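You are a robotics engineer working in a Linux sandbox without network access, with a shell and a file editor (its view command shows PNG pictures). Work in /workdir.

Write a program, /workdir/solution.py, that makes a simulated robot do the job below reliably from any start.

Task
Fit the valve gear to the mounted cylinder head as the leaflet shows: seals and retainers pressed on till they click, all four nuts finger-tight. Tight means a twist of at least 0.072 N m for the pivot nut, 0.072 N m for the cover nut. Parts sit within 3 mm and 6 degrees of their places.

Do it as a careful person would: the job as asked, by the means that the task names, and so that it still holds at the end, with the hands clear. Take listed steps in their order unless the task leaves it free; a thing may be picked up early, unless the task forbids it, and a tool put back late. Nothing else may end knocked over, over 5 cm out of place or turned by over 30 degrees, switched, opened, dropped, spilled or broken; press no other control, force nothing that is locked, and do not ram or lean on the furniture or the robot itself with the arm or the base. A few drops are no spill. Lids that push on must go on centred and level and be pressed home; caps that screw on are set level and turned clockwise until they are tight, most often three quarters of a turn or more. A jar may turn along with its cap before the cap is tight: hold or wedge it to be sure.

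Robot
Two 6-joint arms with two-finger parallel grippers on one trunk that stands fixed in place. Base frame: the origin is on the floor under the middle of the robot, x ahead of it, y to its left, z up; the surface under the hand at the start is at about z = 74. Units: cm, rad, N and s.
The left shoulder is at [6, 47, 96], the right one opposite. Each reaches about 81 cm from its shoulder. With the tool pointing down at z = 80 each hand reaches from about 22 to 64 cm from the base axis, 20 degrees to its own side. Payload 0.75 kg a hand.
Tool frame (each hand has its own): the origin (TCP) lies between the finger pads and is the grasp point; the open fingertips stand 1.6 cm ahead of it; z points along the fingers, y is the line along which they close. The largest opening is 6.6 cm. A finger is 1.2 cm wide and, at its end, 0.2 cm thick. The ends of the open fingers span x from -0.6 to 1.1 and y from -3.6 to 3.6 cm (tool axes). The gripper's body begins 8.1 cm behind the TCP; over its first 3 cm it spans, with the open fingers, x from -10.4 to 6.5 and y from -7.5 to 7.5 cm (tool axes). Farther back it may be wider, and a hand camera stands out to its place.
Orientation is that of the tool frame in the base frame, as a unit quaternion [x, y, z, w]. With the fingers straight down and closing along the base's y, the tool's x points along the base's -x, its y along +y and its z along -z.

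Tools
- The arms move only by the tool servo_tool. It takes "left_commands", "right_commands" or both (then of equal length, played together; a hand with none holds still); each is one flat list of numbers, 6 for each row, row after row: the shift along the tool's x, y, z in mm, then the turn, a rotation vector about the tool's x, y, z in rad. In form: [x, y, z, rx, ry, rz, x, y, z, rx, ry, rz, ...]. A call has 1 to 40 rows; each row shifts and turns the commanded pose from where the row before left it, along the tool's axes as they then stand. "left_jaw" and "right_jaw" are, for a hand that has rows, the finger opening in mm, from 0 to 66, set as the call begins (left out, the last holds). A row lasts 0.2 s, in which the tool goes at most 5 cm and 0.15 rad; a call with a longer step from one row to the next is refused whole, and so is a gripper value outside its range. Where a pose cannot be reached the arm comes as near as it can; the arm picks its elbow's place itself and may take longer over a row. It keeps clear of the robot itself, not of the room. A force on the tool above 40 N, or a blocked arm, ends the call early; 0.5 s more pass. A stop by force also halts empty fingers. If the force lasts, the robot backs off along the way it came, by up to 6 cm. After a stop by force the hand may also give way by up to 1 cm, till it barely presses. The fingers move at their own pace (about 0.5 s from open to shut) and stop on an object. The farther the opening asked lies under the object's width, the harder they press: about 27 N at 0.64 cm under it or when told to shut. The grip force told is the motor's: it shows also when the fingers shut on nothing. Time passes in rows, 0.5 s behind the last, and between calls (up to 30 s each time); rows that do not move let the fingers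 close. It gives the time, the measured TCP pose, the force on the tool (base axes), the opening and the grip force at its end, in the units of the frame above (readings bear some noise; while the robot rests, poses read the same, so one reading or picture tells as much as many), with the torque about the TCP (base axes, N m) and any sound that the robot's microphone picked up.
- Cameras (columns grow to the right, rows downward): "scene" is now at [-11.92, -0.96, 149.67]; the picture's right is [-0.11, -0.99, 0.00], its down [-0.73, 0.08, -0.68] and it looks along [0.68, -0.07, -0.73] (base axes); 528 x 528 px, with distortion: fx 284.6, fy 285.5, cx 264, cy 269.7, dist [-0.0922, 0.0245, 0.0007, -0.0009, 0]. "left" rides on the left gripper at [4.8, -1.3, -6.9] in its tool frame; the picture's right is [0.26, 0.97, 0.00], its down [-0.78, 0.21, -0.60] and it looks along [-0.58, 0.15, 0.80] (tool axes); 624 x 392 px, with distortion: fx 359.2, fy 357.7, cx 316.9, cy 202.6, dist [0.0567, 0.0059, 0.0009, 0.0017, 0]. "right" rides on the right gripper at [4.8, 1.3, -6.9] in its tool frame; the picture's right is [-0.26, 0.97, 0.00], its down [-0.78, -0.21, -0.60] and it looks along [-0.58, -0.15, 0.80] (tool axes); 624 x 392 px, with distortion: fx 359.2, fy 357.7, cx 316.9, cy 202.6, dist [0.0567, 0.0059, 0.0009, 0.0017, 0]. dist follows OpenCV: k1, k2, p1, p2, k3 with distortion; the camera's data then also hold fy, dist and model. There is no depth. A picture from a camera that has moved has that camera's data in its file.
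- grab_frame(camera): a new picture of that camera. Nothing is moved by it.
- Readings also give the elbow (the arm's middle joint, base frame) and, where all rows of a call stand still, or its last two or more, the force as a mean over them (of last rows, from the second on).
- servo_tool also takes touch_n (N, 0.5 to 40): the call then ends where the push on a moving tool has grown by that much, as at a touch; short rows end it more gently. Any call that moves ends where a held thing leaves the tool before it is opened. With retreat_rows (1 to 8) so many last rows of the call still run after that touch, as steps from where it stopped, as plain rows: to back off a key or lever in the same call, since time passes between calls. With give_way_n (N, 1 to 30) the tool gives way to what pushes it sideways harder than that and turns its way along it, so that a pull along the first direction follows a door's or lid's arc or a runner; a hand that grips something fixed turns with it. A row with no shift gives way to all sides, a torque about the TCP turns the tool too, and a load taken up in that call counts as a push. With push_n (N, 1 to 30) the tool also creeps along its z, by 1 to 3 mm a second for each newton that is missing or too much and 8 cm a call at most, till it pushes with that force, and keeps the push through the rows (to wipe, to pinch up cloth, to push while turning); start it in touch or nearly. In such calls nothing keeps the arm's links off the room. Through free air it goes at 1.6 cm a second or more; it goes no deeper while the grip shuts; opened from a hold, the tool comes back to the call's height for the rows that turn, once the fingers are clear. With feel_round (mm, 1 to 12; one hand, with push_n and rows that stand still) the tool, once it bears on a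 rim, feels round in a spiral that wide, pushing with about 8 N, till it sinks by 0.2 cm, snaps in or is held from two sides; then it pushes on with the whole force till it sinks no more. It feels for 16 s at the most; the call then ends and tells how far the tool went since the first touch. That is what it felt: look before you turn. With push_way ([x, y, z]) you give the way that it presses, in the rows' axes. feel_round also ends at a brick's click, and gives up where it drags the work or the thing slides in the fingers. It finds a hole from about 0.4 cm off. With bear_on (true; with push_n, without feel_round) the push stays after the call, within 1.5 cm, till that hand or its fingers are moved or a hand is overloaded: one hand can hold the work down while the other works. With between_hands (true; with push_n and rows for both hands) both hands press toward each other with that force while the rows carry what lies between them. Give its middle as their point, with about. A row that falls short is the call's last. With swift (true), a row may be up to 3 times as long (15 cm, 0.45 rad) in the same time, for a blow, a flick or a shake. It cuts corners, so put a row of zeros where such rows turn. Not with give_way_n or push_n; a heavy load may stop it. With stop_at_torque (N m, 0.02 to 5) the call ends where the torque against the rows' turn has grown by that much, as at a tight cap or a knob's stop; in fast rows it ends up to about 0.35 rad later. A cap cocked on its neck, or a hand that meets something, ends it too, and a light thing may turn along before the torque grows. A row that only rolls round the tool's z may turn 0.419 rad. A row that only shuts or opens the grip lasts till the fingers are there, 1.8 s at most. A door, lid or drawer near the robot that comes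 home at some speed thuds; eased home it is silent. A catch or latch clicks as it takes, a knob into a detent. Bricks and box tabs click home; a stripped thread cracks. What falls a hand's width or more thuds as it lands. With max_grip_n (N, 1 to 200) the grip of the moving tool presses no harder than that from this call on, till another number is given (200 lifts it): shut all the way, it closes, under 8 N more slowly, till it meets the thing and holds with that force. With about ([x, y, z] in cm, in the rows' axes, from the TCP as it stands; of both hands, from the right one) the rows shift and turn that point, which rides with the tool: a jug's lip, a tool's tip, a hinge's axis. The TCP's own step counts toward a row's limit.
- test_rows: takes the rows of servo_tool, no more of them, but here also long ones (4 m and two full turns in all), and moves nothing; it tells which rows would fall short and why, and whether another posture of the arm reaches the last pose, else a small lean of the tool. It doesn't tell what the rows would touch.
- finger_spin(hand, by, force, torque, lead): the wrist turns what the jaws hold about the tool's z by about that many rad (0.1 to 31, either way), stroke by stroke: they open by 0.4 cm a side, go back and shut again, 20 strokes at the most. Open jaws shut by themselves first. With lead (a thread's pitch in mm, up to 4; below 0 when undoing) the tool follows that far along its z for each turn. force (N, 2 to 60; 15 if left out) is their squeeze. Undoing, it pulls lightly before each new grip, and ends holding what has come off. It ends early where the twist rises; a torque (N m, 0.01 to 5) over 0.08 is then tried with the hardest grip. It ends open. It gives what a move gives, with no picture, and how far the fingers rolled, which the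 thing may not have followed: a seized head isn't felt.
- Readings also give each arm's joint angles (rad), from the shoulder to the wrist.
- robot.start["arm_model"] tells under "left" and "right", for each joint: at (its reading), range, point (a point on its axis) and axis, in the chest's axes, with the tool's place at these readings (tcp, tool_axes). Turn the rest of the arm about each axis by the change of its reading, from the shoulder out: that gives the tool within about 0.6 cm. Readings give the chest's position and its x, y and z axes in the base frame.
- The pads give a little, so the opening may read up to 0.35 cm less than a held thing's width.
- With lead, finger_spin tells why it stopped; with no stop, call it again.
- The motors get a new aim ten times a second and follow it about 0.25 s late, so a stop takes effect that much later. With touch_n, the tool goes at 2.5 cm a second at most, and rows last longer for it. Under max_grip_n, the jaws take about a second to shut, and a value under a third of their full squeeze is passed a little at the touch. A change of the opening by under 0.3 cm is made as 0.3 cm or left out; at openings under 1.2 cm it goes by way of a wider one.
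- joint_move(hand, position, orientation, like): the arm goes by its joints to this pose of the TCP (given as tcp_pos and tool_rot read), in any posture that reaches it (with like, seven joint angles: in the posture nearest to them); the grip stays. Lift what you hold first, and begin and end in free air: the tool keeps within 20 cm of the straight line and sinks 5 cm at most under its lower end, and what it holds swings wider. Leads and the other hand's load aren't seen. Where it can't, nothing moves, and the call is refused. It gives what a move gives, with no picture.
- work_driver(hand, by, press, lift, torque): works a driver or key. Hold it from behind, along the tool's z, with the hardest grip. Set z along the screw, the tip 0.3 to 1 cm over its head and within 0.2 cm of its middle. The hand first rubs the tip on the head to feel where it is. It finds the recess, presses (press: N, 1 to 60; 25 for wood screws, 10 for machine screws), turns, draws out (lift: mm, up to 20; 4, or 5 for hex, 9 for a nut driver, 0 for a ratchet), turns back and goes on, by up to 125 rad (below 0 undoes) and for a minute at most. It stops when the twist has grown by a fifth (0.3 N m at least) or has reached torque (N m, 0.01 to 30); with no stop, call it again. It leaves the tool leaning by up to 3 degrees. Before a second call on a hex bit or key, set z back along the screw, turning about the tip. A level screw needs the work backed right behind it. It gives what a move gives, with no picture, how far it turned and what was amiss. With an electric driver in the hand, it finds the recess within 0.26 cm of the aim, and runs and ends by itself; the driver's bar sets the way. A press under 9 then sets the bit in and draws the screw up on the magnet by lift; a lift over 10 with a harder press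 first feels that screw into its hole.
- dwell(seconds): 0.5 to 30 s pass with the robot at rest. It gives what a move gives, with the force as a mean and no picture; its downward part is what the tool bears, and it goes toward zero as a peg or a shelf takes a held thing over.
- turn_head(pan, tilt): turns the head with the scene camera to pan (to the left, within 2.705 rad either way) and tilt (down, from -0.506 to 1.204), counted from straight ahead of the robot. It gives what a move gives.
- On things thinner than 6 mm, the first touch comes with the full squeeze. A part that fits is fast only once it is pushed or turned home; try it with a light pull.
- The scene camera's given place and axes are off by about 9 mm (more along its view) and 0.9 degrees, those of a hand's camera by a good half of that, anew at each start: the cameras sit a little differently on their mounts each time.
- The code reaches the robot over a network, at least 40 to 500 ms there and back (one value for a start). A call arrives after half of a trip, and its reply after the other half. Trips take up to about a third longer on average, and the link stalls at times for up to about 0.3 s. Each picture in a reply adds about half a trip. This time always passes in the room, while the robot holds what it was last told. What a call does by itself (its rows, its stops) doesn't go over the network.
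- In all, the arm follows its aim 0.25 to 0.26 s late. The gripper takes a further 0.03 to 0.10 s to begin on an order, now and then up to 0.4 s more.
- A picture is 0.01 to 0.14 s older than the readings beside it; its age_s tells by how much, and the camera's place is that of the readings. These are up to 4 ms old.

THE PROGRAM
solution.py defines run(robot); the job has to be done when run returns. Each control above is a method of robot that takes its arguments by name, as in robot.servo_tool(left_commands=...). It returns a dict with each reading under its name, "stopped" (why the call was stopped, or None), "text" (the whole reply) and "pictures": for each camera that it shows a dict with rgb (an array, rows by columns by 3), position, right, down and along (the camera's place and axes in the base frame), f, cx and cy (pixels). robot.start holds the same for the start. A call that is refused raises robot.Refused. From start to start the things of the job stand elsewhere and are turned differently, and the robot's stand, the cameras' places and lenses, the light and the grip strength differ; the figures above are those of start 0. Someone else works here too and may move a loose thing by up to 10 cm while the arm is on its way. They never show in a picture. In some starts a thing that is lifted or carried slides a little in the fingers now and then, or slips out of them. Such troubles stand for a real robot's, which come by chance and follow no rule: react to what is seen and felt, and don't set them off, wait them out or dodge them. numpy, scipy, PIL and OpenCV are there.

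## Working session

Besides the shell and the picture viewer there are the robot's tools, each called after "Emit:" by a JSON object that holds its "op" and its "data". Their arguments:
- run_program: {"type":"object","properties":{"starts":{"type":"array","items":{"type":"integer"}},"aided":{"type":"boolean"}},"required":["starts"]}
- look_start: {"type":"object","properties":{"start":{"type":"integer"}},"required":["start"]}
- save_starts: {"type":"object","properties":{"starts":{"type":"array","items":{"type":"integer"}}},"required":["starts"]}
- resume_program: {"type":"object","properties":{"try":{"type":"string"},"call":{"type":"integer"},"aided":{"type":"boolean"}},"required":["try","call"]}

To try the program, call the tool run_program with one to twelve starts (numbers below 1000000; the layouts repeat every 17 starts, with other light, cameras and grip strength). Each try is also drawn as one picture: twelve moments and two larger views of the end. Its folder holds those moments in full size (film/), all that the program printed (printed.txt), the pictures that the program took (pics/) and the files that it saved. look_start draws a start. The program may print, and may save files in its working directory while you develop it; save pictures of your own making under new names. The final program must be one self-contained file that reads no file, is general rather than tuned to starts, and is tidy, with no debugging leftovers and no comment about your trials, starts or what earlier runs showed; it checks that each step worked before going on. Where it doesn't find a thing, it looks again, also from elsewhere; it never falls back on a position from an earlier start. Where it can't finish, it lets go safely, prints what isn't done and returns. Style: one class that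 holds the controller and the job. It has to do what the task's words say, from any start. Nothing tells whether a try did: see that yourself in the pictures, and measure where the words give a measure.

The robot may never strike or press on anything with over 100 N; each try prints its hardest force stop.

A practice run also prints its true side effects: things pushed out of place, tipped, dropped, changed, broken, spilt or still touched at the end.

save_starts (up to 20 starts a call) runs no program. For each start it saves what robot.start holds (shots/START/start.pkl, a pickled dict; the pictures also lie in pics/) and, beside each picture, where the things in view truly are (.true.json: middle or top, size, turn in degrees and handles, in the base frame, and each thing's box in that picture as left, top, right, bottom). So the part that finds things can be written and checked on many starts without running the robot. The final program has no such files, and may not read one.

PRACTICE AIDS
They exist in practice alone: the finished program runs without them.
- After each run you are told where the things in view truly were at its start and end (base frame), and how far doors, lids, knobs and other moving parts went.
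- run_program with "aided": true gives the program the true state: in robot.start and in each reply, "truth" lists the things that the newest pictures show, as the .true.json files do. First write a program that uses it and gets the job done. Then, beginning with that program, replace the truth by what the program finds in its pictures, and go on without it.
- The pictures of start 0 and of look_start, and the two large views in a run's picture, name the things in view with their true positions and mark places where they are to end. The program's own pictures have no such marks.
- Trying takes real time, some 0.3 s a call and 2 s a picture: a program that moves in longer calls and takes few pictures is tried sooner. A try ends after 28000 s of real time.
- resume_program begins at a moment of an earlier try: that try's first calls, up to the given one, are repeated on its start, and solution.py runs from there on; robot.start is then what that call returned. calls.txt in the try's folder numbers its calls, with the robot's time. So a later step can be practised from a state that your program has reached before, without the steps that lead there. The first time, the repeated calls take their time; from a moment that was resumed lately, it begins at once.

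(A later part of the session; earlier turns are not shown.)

```bash
cd /workdir; cat src/f_see.py
```

```text
    # ------------------------------------------------------------------------- seeing

    def look(self, arm):
        """A hand's view; it also tells how a held thing lies in the fingers."""
        view = view_of(self.robot.grab_frame(camera=arm.name)["pictures"][arm.name])
        view.arm, view.q, view.opening = arm, arm.q.copy(), arm.opening
        view.held = [(fingers_form(round(arm.opening, 2)), inv(arm.mount))]
        view.pose, arm.view = self.tool(arm) @ arm.mount, view
        if arm.holds:
            view.shows_load = self.in_hand(view)
            view.held.append((arm.holds.thing.form, inv(arm.mount) @ arm.holds.place))
        return view

    def in_hand(self, view):
        """Finds how the held thing lies between the fingers; tells whether the picture shows it."""
        held, best = view.arm.holds, None
        tool, scale = self.tool(view.arm, view.q), min(held.thing.form.radius, 2)
        held.thing.pose = tool @ held.place
        carry = carried_to(held.thing.pose[:3, 3], apply(tool, [0, 0, 1.4]))
        for shift, swing in ((0.1, 1.5), (0.4, 6.0), (0.5, 15.0)):
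            spread = np.r_[shift, 0.03, shift, np.array([0.5, swing, 0.5]) * DEG * scale]
            found = self.search(view, held.thing, carry @ spread_along(tool, spread) @ carry.T)
            if best is None or found.score > best.score + 0.08:
                best = found
            if best.score > (0.6 if swing < 2 else 0.5) and best.surprise < 3:
                break
        if held.thing.name == "gasket":
            best = self.rolled(view, tool, held.thing, best.pose)
        if best.score > 0.35:
            held.place = inv(tool) @ best.pose
        return best.score > 0.35

    @staticmethod
    def rolled(view, tool, gasket, place):
        """The gasket may also roll about the bar by which it is held: the fit that explains most edges."""
        tip, normal = apply(tool, [0, 0, 1.5]), place[:3, 2]
        bar = unit(np.cross(tool[:3, 1], normal))
        axes, carry = np.c_[bar, np.cross(normal, bar), normal], carried_to(place[:3, 3], tip)
        cover = carry @ spread_along(axes, [0.15, 0.03, 0.1, 6 * DEG, 3 * DEG, 1 * DEG]) @ carry.T
        swings = [turn(axes @ [roll, pitch, 0] * DEG) for roll in range(-12, 13, 3) for pitch in (-3, 0, 3)]
        fits = [fit(view, gasket.form, place, cover, reach=6, start=pose(tip - swing @ tip, axes=swing) @ place, tries=6)
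                for swing in swings]
        return max(fits, key=lambda f: (f.score - 0.5) * f.length - 0.3 * f.surprise ** 2)

    def find_mount(self, arm, views):
        """Finds the camera's place on the hand from the fingertips' outlines; tells whether they fit."""
        cover = spread_along(arm.mount, [0.7, 0.7, 1.2, *[0.6 * DEG] * 3])
        places = [pose(arm.mount[:3, 2] * shift) for shift in np.linspace(-2.2, 2.2, 19)]
        shown = [(Record(**{**vars(view), "pose": arm.mount, "held": []}), fingers_form(round(view.opening, 2)))
                 for view in views]
        starts = [fit(view, form, np.eye(4), cover, start=start).pose
                  for view, form in shown for start in sweep(view, form, places, 90, keep=4)]
        fits = max(([fit(view, form, np.eye(4), cover, reach=5, start=start) for view, form in shown] for start in starts),
                   key=lambda row: sum(f.score for f in row))
        self.note("fingers", np.array([f.score for f in fits]), np.array([f.pose[2, 3] for f in fits]))
        if np.mean([f.score for f in fits]) < 0.55:
            return False
        info = np.linalg.inv(cover) + sum(f.info for f in fits)
        step = np.linalg.solve(info, sum(f.info @ step_between(np.eye(4), f.measured) for f in fits))
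        arm.mount = inv(nudged(np.eye(4), step)) @ arm.mount
        for view in views:
            view.held = [(view.held[0][0], inv(arm.mount))]
            view.pose = self.tool(arm, view.q) @ arm.mount
        return True

    def new_thing(self, name, place, doubt=2.0, sure=1.0):
        """A thing that stands on the table about here."""
        toppled = lean_of(place) > 1
        height, tilt = (0.4, 0.08) if name == "gasket" else (0.03, 0.015) if toppled else (0.01, 0.001)
        turned = 1e-3 if PERIOD[name] == 0 and abs(place[2, 2]) > 0.99 else 0.15
        spread = np.array([doubt, doubt, height, tilt, tilt, turned])
        return Record(name=name, form=self.forms[name], pose=place, rest=place, spread=spread, slots=None, seat=None,
                      base=None, sure=sure)

    def forget(self, thing):
        """Strikes a thing, and what rests on it, from the list."""
        if thing:
            self.things = [other for other in self.things if other is not thing and other.base is not thing]
            if thing.seat:
                thing.seat.part = None

    def lose(self, thing, dropped):
        """Notes that a thing has to be found anew, and whether it may have toppled."""
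        self.forget(thing)
        self.lost_at, self.barren = middle_of(thing), []
        if dropped:
            self.dropped.add(thing.name)

    def sight_noise(self, view, thing):
        """What the arm's play and a picture's blur add to a sighting, as a covariance."""
        eye, point = view.pose[:3, 3], thing.pose[:3, 3]
        rates = carried_to(point, self.tool(view.arm, view.q)[:3, 3]) * np.repeat([0.035, 0.1 * DEG], 3)
        ray, pixel = point - eye, norm(point - eye) / (view.f * thing.form.radius)
        depth = np.r_[ray * 0.5 * pixel, 0, 0, 0]
        return rates @ rates.T + np.outer(depth, depth) + np.diag(np.repeat([0, pixel], 3) ** 2)

    def doubt_of(self, view, thing):
        """The covariance of the pose at which this view should show the thing."""
        rates = self.error_rates(view.arm, view.q, thing.pose[:3, 3])
        if thing.slots is None:
            cover = rates @ self.belief[np.ix_(view.arm.slots, view.arm.slots)] @ rates.T + np.diag(thing.spread ** 2)
        else:
            slots, rates = np.r_[view.arm.slots, thing.slots], np.c_[rates, -np.eye(6)]
            cover = rates @ self.belief[np.ix_(slots, slots)] @ rates.T
        return 2 * (cover + self.sight_noise(view, thing))

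    def blockers(self, view, thing):
        """The things that may stand between the camera and this one."""
        eye, middle = view.pose[:3, 3], middle_of(thing)
        out = []
        for other in self.things:
            to = middle_of(other) - eye
            along = np.clip(to @ unit(middle - eye), 0, norm(middle - eye))
            if other is not thing and norm(to - unit(middle - eye) * along) < other.form.radius + thing.form.radius:
                out.append((other.form, other.pose))
        return out

    def search(self, view, thing, cover):
        """The best fit of a thing's shape within its doubt."""
        ray = middle_of(thing) - view.pose[:3, 3]
        flat, size = np.eye(3) - np.outer(unit(ray), unit(ray)), thing.form.radius * view.f / norm(ray)
        across = math.sqrt(np.linalg.eigvalsh(flat @ cover[:3, :3] @ flat)[-1]) * view.f / norm(ray)
        depth = math.sqrt(unit(ray) @ cover[:3, :3] @ unit(ray))
        others, starts = self.blockers(view, thing), [thing.pose]
        if across > 4:
            shares = (0, -0.8, 0.8, -1.6, 1.6) if depth / norm(ray) * size > 2.5 else (0,)
            places = [shifted(thing.pose, unit(ray) * depth * share) for share in shares]
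            starts = sweep(view, thing.form, places, min(2.5 * across + 4, 110), others)
        fits = [fit(view, thing.form, thing.pose, cover, others, min(8.0, 3 + 2 * across), start) for start in starts]
        return max(fits, key=lambda f: f.score * min(f.length, 12) / 12 - 0.004 * f.surprise ** 2)

    def sight(self, view, thing, least):
        """Looks for a thing where it is believed to be; a sighting corrects it and the arm's errors."""
        view.pose = self.tool(view.arm, view.q) @ view.arm.mount
        if thing.name == "stand":
            thing.form = stand_form([rod.offset[1, 3] for rod in self.things if rod.base is thing])
        cover = self.doubt_of(view, thing)
        found = self.search(view, thing, cover)
        if found.score < 0.85 * usual_score(thing.name, thing.pose) and found.length >= 8:
            wider = self.search(view, thing, cover + np.diag(np.repeat([0.1, 0], 3)))
            found = wider if wider.score > found.score + 0.1 else found
        if found.score < least or found.length < 8 or found.surprise > 5:
            return None
        self.record(view, thing, found)
        return found

    def pose_in(self, view, thing):
        """The pose of the head or the stand as this very view shows it."""
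        found = self.sight(view, thing, 0.3)
        return found.pose if found else thing.pose

    def record(self, view, thing, found):
        spin = np.r_[0, 0, 0, thing.pose[:3, 2]] * (PERIOD[thing.name] == 0)
        noise = self.sight_noise(view, thing) + np.outer(spin, spin) + np.eye(6) * 1e-9
        weight = found.info - found.info @ np.linalg.solve(found.info + np.linalg.inv(noise), found.info)
        if thing.slots is None:
            thing.pose = thing.rest = nudged(thing.rest, step_between(thing.rest, found.pose) * [1, 1, 0, 0, 0, 1])
            thing.spread = np.r_[5, 5, thing.spread[2:]]
        relative = inv(view.pose) @ found.pose
        self.sightings.append(Record(arm=view.arm, q=view.q, thing=thing, weight=weight,
                                     relative=inv(view.pose) @ found.measured))
        self.calibrate()
        view.pose = self.tool(view.arm, view.q) @ view.arm.mount
        found.pose = view.pose @ relative

    def calibrate(self):
        """Solves for the arms' errors and the things' poses that explain all sightings best."""
        things = list({id(s.thing): s.thing for s in self.sightings}.values())
        for k, thing in enumerate(things):
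            thing.slots = np.arange(6) + 36 + 6 * k
        stiffness = 1 / np.concatenate([ERROR_SPREAD, ERROR_SPREAD] + [thing.spread for thing in things]) ** 2
        for _ in range(6):
            info = np.diag(stiffness)
            pull = -stiffness * np.concatenate([arm.error for arm in self.arms]
                                               + [step_between(thing.rest, thing.pose) for thing in things])
            for s in self.sightings:
                seen = self.tool(s.arm, s.q) @ s.arm.mount @ s.relative
                miss = step_between(s.thing.pose, seen)
                slots, rates = np.r_[s.arm.slots, s.thing.slots], np.c_[self.error_rates(s.arm, s.q, seen[:3, 3]), -np.eye(6)]
                s.misfit = math.sqrt(max(miss @ s.weight @ miss, 0))
                weighted = rates.T @ s.weight * min(1, 4 / (s.misfit + 1e-9))
                info[np.ix_(slots, slots)] += weighted @ rates
                pull[slots] -= weighted @ miss
            self.belief = np.linalg.inv(info)
            step = self.belief @ pull
            for arm in self.arms:
                arm.error = arm.error + step[arm.slots]
            for thing in things:
                thing.pose = nudged(thing.pose, step[thing.slots])
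            if step @ info @ step < 1:
                break
        for thing in self.things:
            if thing.base:
                thing.pose = thing.base.pose @ thing.offset
```

```bash
cd /workdir; cat src/h_act.py
```

```text
    # ---------------------------------------------------------------- taking and leaving

    def aim_at(self, arm, point, distance, heading, tilt, over):
        """The tool's pose at which its camera has the point at this distance, just past the fingertips."""
        axes = tool_axes(heading, tilt, over)
        way = axes @ arm.mount[:3, :3] @ unit(np.array([0, 0.12, 1]))
        return pose(point - way * distance - axes @ arm.mount[:3, 3], axes=axes)

    def widest(self, tool, width, thing):
        """The widest useful opening that keeps the fingers off the neighbours."""
        spares = (2.4, 1.8, 1.3)
        return width + next((spare for spare in spares if self.clearance(tool, width + spare, thing) > 0.6), 0.9)

    def locate(self, arm, thing, around=0.0):
        """Sights a thing from close by, a rod with its stand, and also what stands so far around it."""
        view, target = self.look(arm), thing.base or thing
        in_view = sees(view, apply(target.pose, self.clouds[target.name][::7]), self.blockers(view, target)).mean() > 0.25
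        least = (0.55 if has_toppled(target) else 0.65) * usual_score(target.name, target.pose)
        if not self.sight(view, target, least) and in_view:
            self.lose(target, False)
            self.tried = None
            raise Trouble(f"the {thing.name} is no longer where it was")
        for other in self.things:
            apart = norm((other.pose - thing.pose)[:2, 3]) - other.form.radius
            if other is not target and not other.base and other.name != "leaflet" and apart < around:
                self.sight(view, other, 0.8 * usual_score(other.name, other.pose))

    def pick(self, thing, plan):
        """Closes in on a thing by sight, takes it and lifts it."""
        arm, hold = plan.arm, plan.hold
        grip = inv(thing.pose) @ plan.start @ hold.take

        def grasp(rise=0.0):
            return shifted(thing.pose @ grip, (rise + self.dip_of(thing.pose @ grip, hold.span)) * UP)

        dip = self.dip_of(thing.pose @ grip, hold.span)
        self.travel(arm, self.stand_off(arm, grasp(), thing), max(hold.span + 2, 3.5))
        self.locate(arm, thing, 4 + thing.form.radius)
        askew = norm(step_between(self.tool(arm), grasp())[3:]) > 12 * DEG
        sagged = thing.name == "gasket" and self.dip_of(thing.pose @ grip, hold.span) > dip + 0.08
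        if askew or sagged or self.reach_cost(arm, thing, thing.pose, grip, hold.span, 0.06) == math.inf:
            raise Trouble(f"the {thing.name} lies otherwise than it seemed from afar")
        self.slide(arm, grasp(1.3), opening=self.widest(grasp(), hold.span, thing))
        self.locate(arm, thing)
        self.slide(arm, grasp(0.4), speed=0.6)
        self.settle(arm, grasp(), 0.09, 0.09, tries=7)
        self.shut(arm, SQUEEZE.get(thing.name, 200))
        self.note("gripped", thing.name, arm.opening, arm.squeeze)
        if abs(arm.opening - hold.width) > 0.4:
            self.grip(arm, hold.span + 0.9)
            if not thing.seat:
                self.lose(thing, True)
            raise Trouble(f"the fingers missed the {thing.name}")
        self.forget(thing)
        tool, tip = self.tool(arm), pose([0, 0, 1.4])
        slip = np.kron(np.eye(2), tool[:3, :3].T) @ step_between(tool @ tip, thing.pose @ grip @ tip) * [1, 0, 1, 0, 1, 0]
        arm.holds = Record(thing=thing, hold=hold, place=nudged(tip, slip) @ inv(tip) @ inv(hold.place))
        self.slide(arm, shifted(tool, self.rise_of(thing) * UP), speed=0.7, free=False)

    def back_off(self, arm, rise=1.5):
        """Draws the empty hand up and back from where it worked."""
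        tool, best = self.tool(arm), (-math.inf, None)
        for up, back in ((rise + 1, 3), (rise + 3, 0), (1, rise + 3), (rise + 1, 1), (0, rise + 2), (1, 1)):
            goal = shifted(tool, up * UP - back * tool[:3, 2])
            path = self.line(arm, [goal])
            if path is not None:
                room = min(self.clearance(blend(tool, goal, share), arm.opening, limit=0.6) for share in (0.2, 0.4, 0.7, 1))
                best = max(best, (room + 0.01 * (up + back), path), key=lambda row: row[0])
        self.glide(arm, best[1] or [arm.q - [0, 0.06, 0, 0, 0, 0]], 1.2, free=False)

    def let_go(self, arm, spare=0.7):
        held, arm.holds = arm.holds, None
        self.grip(arm, held.hold.width + spare)

    def set_down(self, arm, place):
        """Stands the held thing on the table, a rod in its stand."""
        held = arm.holds
        if held.thing.name == "rod":
            hole = min(self.free_holes(), key=lambda hole: norm((hole.base.pose @ hole.place - place)[:2, 3]))
            return self.put_on(arm, hole, place)

        def goal(rise):
            tool = shifted(place, rise * UP) @ inv(held.place)
            return shifted(tool, self.dip_of(tool, held.hold.width) * UP)

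        self.travel(arm, goal(2.0))
        self.look(arm)
        self.slide(arm, goal(0.4), speed=0.6)
        self.slide(arm, goal(-0.1), speed=0.2, free=False)
        self.let_go(arm, 0.9)
        self.things.append(self.new_thing(held.thing.name, place, 0.5))
        self.back_off(arm)

    def put_aside(self, arm):
        """Leaves the held thing on a free place, as upright as the way it lies in the fingers allows."""
        self.look(arm)
        thing, grip, width = arm.holds.thing, inv(arm.holds.place), arm.holds.hold.width
        rows = [(strain + 0.03 * norm((place - thing.pose)[:2, 3]), place) for turns in self.free_poses(thing)
                for strain, place in self.choices(arm, grip, turns, rise=2.0)[:3]]
        _, place = self.cheapest(sorted(rows, key=lambda row: row[0])[:60],
                                 lambda at: self.reach_cost(arm, thing, at, grip, width, -0.3))
        if place is not None:
            return self.set_down(arm, place)
        _, tool = self.plan_release(arm, thing, grip, width, self.free_places(thing, 8))
        self.travel(arm, None if tool is None else shifted(tool, 2 * UP))
        self.slide(arm, tool, speed=0.4)
        self.let_go(arm, 1.2)
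        thing.pose = tool @ inv(grip)
        self.lose(thing, True)
        self.slide(arm, shifted(tool, -2.5 * tool[:3, 2]), speed=0.5, free=False)
        self.back_off(arm)

    def shove(self, thing, push):
        """Pushes a part a little way over the bench and finds it again."""
        arm, was = push.arm, middle_of(thing)
        if push.rod:
            self.pick(push.rod, push)
        self.travel(arm, shifted(push.place @ push.grip, 3.5 * UP), None if arm.holds else 3.5)
        self.locate(arm, thing, 3)
        grip = pose(0.25 * UP) @ inv(arm.holds.place) if arm.holds else push.grip
        start = shifted(push.place @ grip, (middle_of(thing) - was) * [1, 1, 0])
        self.slide(arm, shifted(start, 1.5 * UP), speed=0.5, opening=None if arm.holds else 0.0, pause=4)
        self.slide(arm, shifted(start, 0.3 * UP), speed=0.3, free=False)
        self.settle(arm, start, 0.12, 0.1, inv(grip)[:3, 3], free=False)
        ran = self.slide(arm, shifted(start, push.shift), speed=0.3, free=False)
        end = shifted(self.tool(arm), -0.6 * unit(push.shift))
        thing.pose = shifted(thing.pose, (end - start)[:3, 3] * [1, 1, 0])
        self.lose(thing, thing.name == "spring" or has_toppled(thing))
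        self.slide(arm, end, shifted(end, 3.5 * UP), speed=0.5, free=False)
        if not ran:
            self.shunned[arm.name, "push"] += 1
            raise Trouble(f"the hand met something while pushing the {thing.name}")
        self.seek(thing.name)

    # ------------------------------------------------------------------------- fitting

    @staticmethod
    def goal(arm, z, aside=(0, 0), yaw=0.0):
        """The tool's pose at which the held part stands over its seat at this height."""
        held = arm.holds
        return held.frame @ shifted(held.seated, [*aside, z - held.seated[2, 3]]) @ pose(yaw=yaw) @ inv(held.place)

    def height(self, arm, pick=max):
        """How high the held part is over its base; of the gasket, one ear is picked."""
        held = arm.holds
        return pick(apply(inv(held.frame) @ self.tool(arm) @ held.place, EARS * (held.thing.name == "gasket"))[:, 2])

    @staticmethod
    def is_rolling(arm, angle):
        """Whether the hand holds the gasket, and that has rolled in the fingers by more than this."""
        return arm.holds.thing.name == "gasket" and lean_of(arm.holds.place @ arm.holds.hold.place) > angle

    def take_aim(self, arm):
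        view = self.look(arm)
        if not view.shows_load:
            raise Trouble(f"the {arm.holds.thing.name} does not show between the fingers")
        arm.holds.frame = self.pose_in(view, arm.holds.base)

    def leave_on(self, spot, offset):
        """Notes that a seat now has a part, which has this pose in its base's frame."""
        self.forget(spot.part)
        spot.part = self.new_thing(spot.name, spot.base.pose @ offset)
        spot.part.seat, spot.part.base, spot.part.offset = spot if spot.base is self.head else None, spot.base, offset
        self.things.append(spot.part)

    def pass_gate(self, arm, spot, gate):
        """Eases the held part past a stud's tip, a step or a hole's rim; tells whether it went."""
        tight, limp, depth = gate != spot.entry, spot.name == "gasket", 0.55 + 2 * spot.sway
        for attempt in range(8):
            aside = level(attempt * 2.4)[:2] * max(0.06, 0.6 * spot.sway) * math.sqrt(max(attempt - 1, 0))
            self.slide(arm, self.goal(arm, gate + 0.4, aside), speed=0.5, free=not tight)
            self.settle(arm, self.goal(arm, gate + 0.3, aside), 0.06, 0.25, arm.holds.place[:3, 3], tries=3 + 3 * limp, free=False)
            self.state(arm, "over %.2f" % gate)
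            if spot.sway:
                self.wiggle(arm, self.goal(arm, gate - 0.6, aside), spot.sway, 8)
            elif (attempt or tight) and not limp:
                self.wiggle(arm, self.goal(arm, gate - 0.25, aside), 0.09, 4)
            else:
                self.slide(arm, self.goal(arm, gate - 0.15, aside), speed=0.15, free=False)
            self.slide(arm, self.goal(arm, gate - depth, aside), speed=0.15, free=False)
            self.take_aim(arm)
            self.state(arm, "past")
            if self.height(arm) < gate - 0.6 * depth:
                return True
            self.slide(arm, shifted(self.tool(arm), (gate + 0.6 - self.height(arm, min)) * UP), speed=0.5, free=False)
            self.take_aim(arm)
            if self.is_rolling(arm, 7 * DEG):
                break
        return False

    def bring_over(self, arm, spot, end):
        """Carries the held part to just above what leads it to its seat."""
        held = arm.holds
        held.base, held.frame, held.seated = spot.base, spot.base.pose, inv(spot.base.pose) @ end
        self.travel(arm, self.goal(arm, spot.entry + 1.3))
        self.take_aim(arm)
        self.slide(arm, self.goal(arm, spot.entry + 0.7), speed=0.6)
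        self.take_aim(arm)

    def put_on(self, arm, spot, end):
        """Leads the held part down to its seat, or as near to it as the fingers can go, and lets go."""
        held = arm.holds
        self.bring_over(arm, spot, end)
        lowest = self.depth_for(spot.base.pose @ held.seated, inv(held.place), held.hold.width - 0.2, spot)[0]
        if lowest > spot.gates[-1]:
            raise Trouble(f"the {spot.name} has shifted too far in the fingers")
        lowest = min(lowest, spot.gates[-1] - 0.55)
        self.sounds.clear()
        for gate in spot.gates:
            if not self.pass_gate(arm, spot, gate):
                raise Trouble(f"the {spot.name} does not go on")
        while self.height(arm) > lowest + 0.25:
            was = self.height(arm)
            self.slide(arm, self.goal(arm, max(was - 1.0, lowest)), speed=0.25, free=False)
            if spot.name == "gasket":
                self.take_aim(arm)
            self.state(arm, "down")
            if was - self.height(arm) < 0.4 * min(was - lowest, 1.0) or self.is_rolling(arm, 12 * DEG):
                break
        self.let_go(arm)
        self.leave_on(spot, held.seated)
        self.back_off(arm, 1.5 if spot.name in PRESSED else 3)
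        if spot.name in PRESSED:
            self.press(spot)

    def press(self, spot):
        """Presses a part down with both fingertips, harder and harder, till it clicks."""
        arm, axes = self.plan_press(spot)
        self.travel(arm, pressing_pose(spot, self.head.pose, axes, spot.entry + 1.2), 2.6)
        head = self.pose_in(self.look(arm), self.head)
        top = pressing_pose(spot, head, axes, spot.place[2, 3])
        self.slide(arm, pressing_pose(spot, head, axes, spot.entry + 0.5), speed=0.6, opening=PRESSED[spot.name][1], pause=4)
        self.slide(arm, shifted(top, 0.7 * UP), speed=0.3, free=False)
        self.settle(arm, shifted(top, 0.5 * UP), 0.07, 0.3, tries=3, free=False)
        self.slide(arm, top, speed=0.2, free=False)
        for force in (6, 12, 18, 24, 30 + 4 * min(spot.efforts, 2)):
            if self.clicked() or not self.slide(arm, top, push=-force * UP):
                break
            self.note("    press", force, step_between(top, self.tool(arm))[:3] * 10, arm.force, arm.opening)
        spot.done, spot.efforts = self.clicked(), spot.efforts + 1
        self.slide(arm, shifted(top, 0.5 * UP), speed=0.3, free=False)
        self.slide(arm, pressing_pose(spot, head, axes, spot.entry + 0.3), speed=0.6, free=False)
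        self.back_off(arm, 2)

    def clicked(self):
        return "snap" in self.sounds or "click" in self.sounds

    # ---------------------------------------------------------------------------- nuts

    def start_nut(self, arm, spot, end):
        """Sets the held nut on its stud and turns it till the thread holds it against a light pull."""
        held = arm.holds
        self.bring_over(arm, spot, end)
        for attempt in range(8):
            aside = level(attempt * 2.4)[:2] * 0.06 * math.sqrt(max(attempt - 1, 0))
            self.slide(arm, self.goal(arm, spot.entry + 0.4, aside), speed=0.5)
            self.settle(arm, self.goal(arm, spot.entry + 0.3, aside), 0.05, 0.25, held.place[:3, 3], tries=4, free=False)
            self.wiggle(arm, self.goal(arm, spot.leave - 0.2, aside), 0.07 if attempt else 0.03, 3)
            self.state(arm, "on")
            self.slide(arm, *(self.goal(arm, spot.leave - 0.25, aside, -angle * DEG) for angle in range(10, 61, 10)),
                       speed=2.5, free=False)
            self.state(arm, "turned")
            self.slide(arm, self.goal(arm, spot.leave + 0.6, aside, -60 * DEG), speed=0.15, free=False)
            self.take_aim(arm)
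            self.state(arm, "pulled")
            if self.height(arm) < spot.leave + 0.27:
                self.slide(arm, self.goal(arm, spot.leave, aside, -60 * DEG), speed=0.3, free=False)
                self.let_go(arm, 0.9)
                self.leave_on(spot, shifted(held.seated, (spot.leave - spot.place[2, 3]) * UP) @ pose(yaw=-60 * DEG))
                self.back_off(arm, 1.0)
                return
            self.slide(arm, *(self.goal(arm, spot.entry + 0.8, yaw=-angle * DEG) for angle in range(60, -1, -10)), speed=3)
            self.take_aim(arm)
        raise Trouble(f"the {spot.name} does not take the thread")

    def tighten(self, spot):
        """Turns a started nut stroke by stroke, till it stands still and its corners force a firm grip apart."""
        nut, (*_, flats, width, _) = spot.part, grips_of(spot.name)[0]
        plan = self.plan_strokes(spot, width)
        arm, head, z, trim, misses = plan.arm, self.head.pose, nut.offset[2, 3], 0.0, 0
        self.note("STROKES", arm.name, np.degrees([plan.tilt, plan.first, plan.last]), plan.over)

        def at(heading, rise=0.0):
            return shifted(stroke_pose(spot, head, z, heading, plan.tilt, plan.over), (trim + rise) * UP)

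        def swing_to(heading, **options):
            now = plan.first + wrap(yaw_of(self.tool(arm) @ inv(at(plan.first))) + 1) - 1
            headings = np.linspace(now, heading, int(abs(heading - now) / (8 * DEG)) + 2)[1:]
            self.slide(arm, *map(at, headings), speed=4, free=False, **options)
            return arm.opening

        first, doubtful = plan.first - (plan.first - yaw_of(nut.pose) - flats + 5 * DEG) % (60 * DEG) + 5 * DEG, False
        self.travel(arm, at(first, 1.8), width + 1.1)
        head = self.pose_in(self.look(arm), self.head)
        self.slide(arm, at(first, 0.3), speed=0.5)
        for stroke in range(70):
            self.settle(arm, at(first), 0.12, 0.17, turned=3 * DEG, tries=4, free=False)
            stops = [first - angle * DEG for angle in ((2, 15, 30, 45) if doubtful else (25,))]
            stops = [heading for heading in stops if heading > plan.last] + [plan.last]
            widths = [swing_to(stops[0], opening=0, pause=6, max_grip_n=24 if doubtful else 16), *map(swing_to, stops[1:])]
            self.grip(arm, width + 1.0, 2)
            self.stroked(stroke, widths, width, doubtful, z, trim, arm)
            if min(widths) < width - 0.3 or max(widths) > width + 0.28:
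                trim, misses = trim + (0.1 if min(widths) > width - 0.3 else -0.1), misses + 1
                if abs(trim) > 0.45 or misses > 12:
                    raise Trouble(f"the fingers keep missing the {spot.name}")
            elif doubtful and np.max(widths - np.minimum.accumulate(widths)) > 0.07:
                spot.efforts += 1
                break
            else:
                doubtful = max(widths) > width + 0.03
                z = max(z - PITCH * (first - plan.last) / (2 * math.pi), spot.place[2, 3])
            first = plan.first
            swing_to(first)
        self.leave_on(spot, shifted(nut.offset, (z - nut.offset[2, 3]) * UP))
        self.slide(arm, at(plan.last, 1.2), speed=0.6, free=False)
        self.back_off(arm, 1)

    # ------------------------------------------------------------------------- checking

    def side_views(self, thing):
        """Rows of (free arm, tool pose) from which a thing's height shows, the best first."""
        point, rows = middle_of(thing), []
        point[2] = apply(thing.pose, thing.form.corners)[:, 2].max() - 0.5
        for arm, swerve, tilt, distance in itertools.product(self.arms, np.arange(-1.2, 1.3, 0.4), (5, 20), (16, 21)):
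            heading = bearing(point - arm.links.shoulder) + swerve
            tool = self.aim_at(arm, point, distance + thing.form.radius, heading, tilt * DEG, 0)
            if not arm.holds and self.strain(arm, tool) < 3 and self.clearance(tool, 6.6) >= 1.5:
                view = Record(**{**vars(arm.view), "pose": tool @ arm.mount, "held": [(fingers_form(6.6), inv(arm.mount))]})
                edge = outline(view, thing.form, thing.pose, self.blockers(view, thing))
                turning = np.abs(self.joints_for(arm, tool) - arm.q).max()
                rows.append((edge.weights @ np.abs(edge.jacobian[:, 2]) * (0.3 if arm.parked else 1 - 0.1 * turning), arm, tool))
        chosen = []
        for _, arm, tool in sorted(rows, key=lambda row: -row[0]):
            if all(norm(step_between(tool, other)[3:]) > 0.7 for _, other in chosen):
                chosen.append((arm, tool))
        return chosen

    @staticmethod
    def perches(spot):
        """The poses, from its seat, in which a part may have come to rest."""
        rises = np.arange(0, spot.entry + 0.3 - spot.place[2, 3], 0.3)
        poses = [pose(rise * UP, yaw) for rise in rises for yaw in (np.arange(4) * 15 * DEG if "nut" in spot.name else (0,))]
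        if spot.name == "gasket":
            for tilt, side, yaw in itertools.product(np.arange(-32, 33, 8) * DEG, (5.7, -5.7), (-8 * DEG, 0, 8 * DEG)):
                poses.append(pose([0, side, 4.6 * abs(math.sin(tilt))], axes=about_z(yaw) @ about_y(tilt)) @ pose([0, -side, 0]))
            for tilt, x, z in itertools.product(np.arange(-30, 31, 10) * DEG, (-3, -1.5, 1.5, 3), (2, 3.3, 4.6)):
                poses.append(pose([x, 0, z], axes=about_y(tilt)))
        return poses

    def inspect(self, spot):
        """Looks at a seat from the side; its part's pose in the head's frame and how sure that is."""
        thing, best = spot.part, Record(sure=0.0)
        seated = pose(spot.place[:3, 3], yaw_of(thing.offset))
        spread = [0.1, 0.1, 0.15, 0.05, 0.05, 0.1 if PERIOD[spot.name] else 0.001]
        for count, (arm, tool) in enumerate(self.side_views(thing)[:3]):
            self.travel(arm, tool, 6.6)
            view = self.look(arm)
            head, others = self.pose_in(view, self.head), self.blockers(view, thing)
            self.read_colours(view)
            fits = [fit(view, thing.form, head @ seated @ perch, spread, others, reach=4, tries=8) for perch in self.perches(spot)]
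            for found in fits:
                found.offset = inv(head) @ found.pose
                found.sure = found.score * self.tinted(view, spot.name, found.pose, others)
                found.sure += 0.05 * self.is_seated(spot, found.offset)
            self.inspected(view, spot, head, fits, max(fits, key=lambda f: f.sure))
            best = max(fits + [best], key=lambda f: f.sure)
            if best.sure > SEEN and (self.is_seated(spot, best.offset) or count or "nut" in spot.name):
                break
        return best

    def tinted(self, view, name, place, others):
        """Up to 1, how well the pixels in which a part should show have its tint."""
        if name not in LOOKS or LOOKS[name][0] == "steel":
            return 1.0
        points = apply(place, self.clouds[name][::3])
        u, v = np.round(project(view, points[sees(view, points, [(self.forms[name], place), *others])])).astype(int).T
        return min(0.4 + swell(view.tints[LOOKS[name][0]], 1)[v, u].sum() / (len(u) + 1) / LOOKS[name][1], 1.0)

    @staticmethod
    def is_seated(spot, offset):
        miss = step_between(spot.place, offset)
        turned = abs(wrap(yaw_of(offset), spot.period)) if spot.period else 0
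        return bool(norm(miss[:2]) < 0.25 and abs(miss[2]) < 0.3 and lean_of(offset) < 5.5 * DEG and turned < 4.5 * DEG)
```

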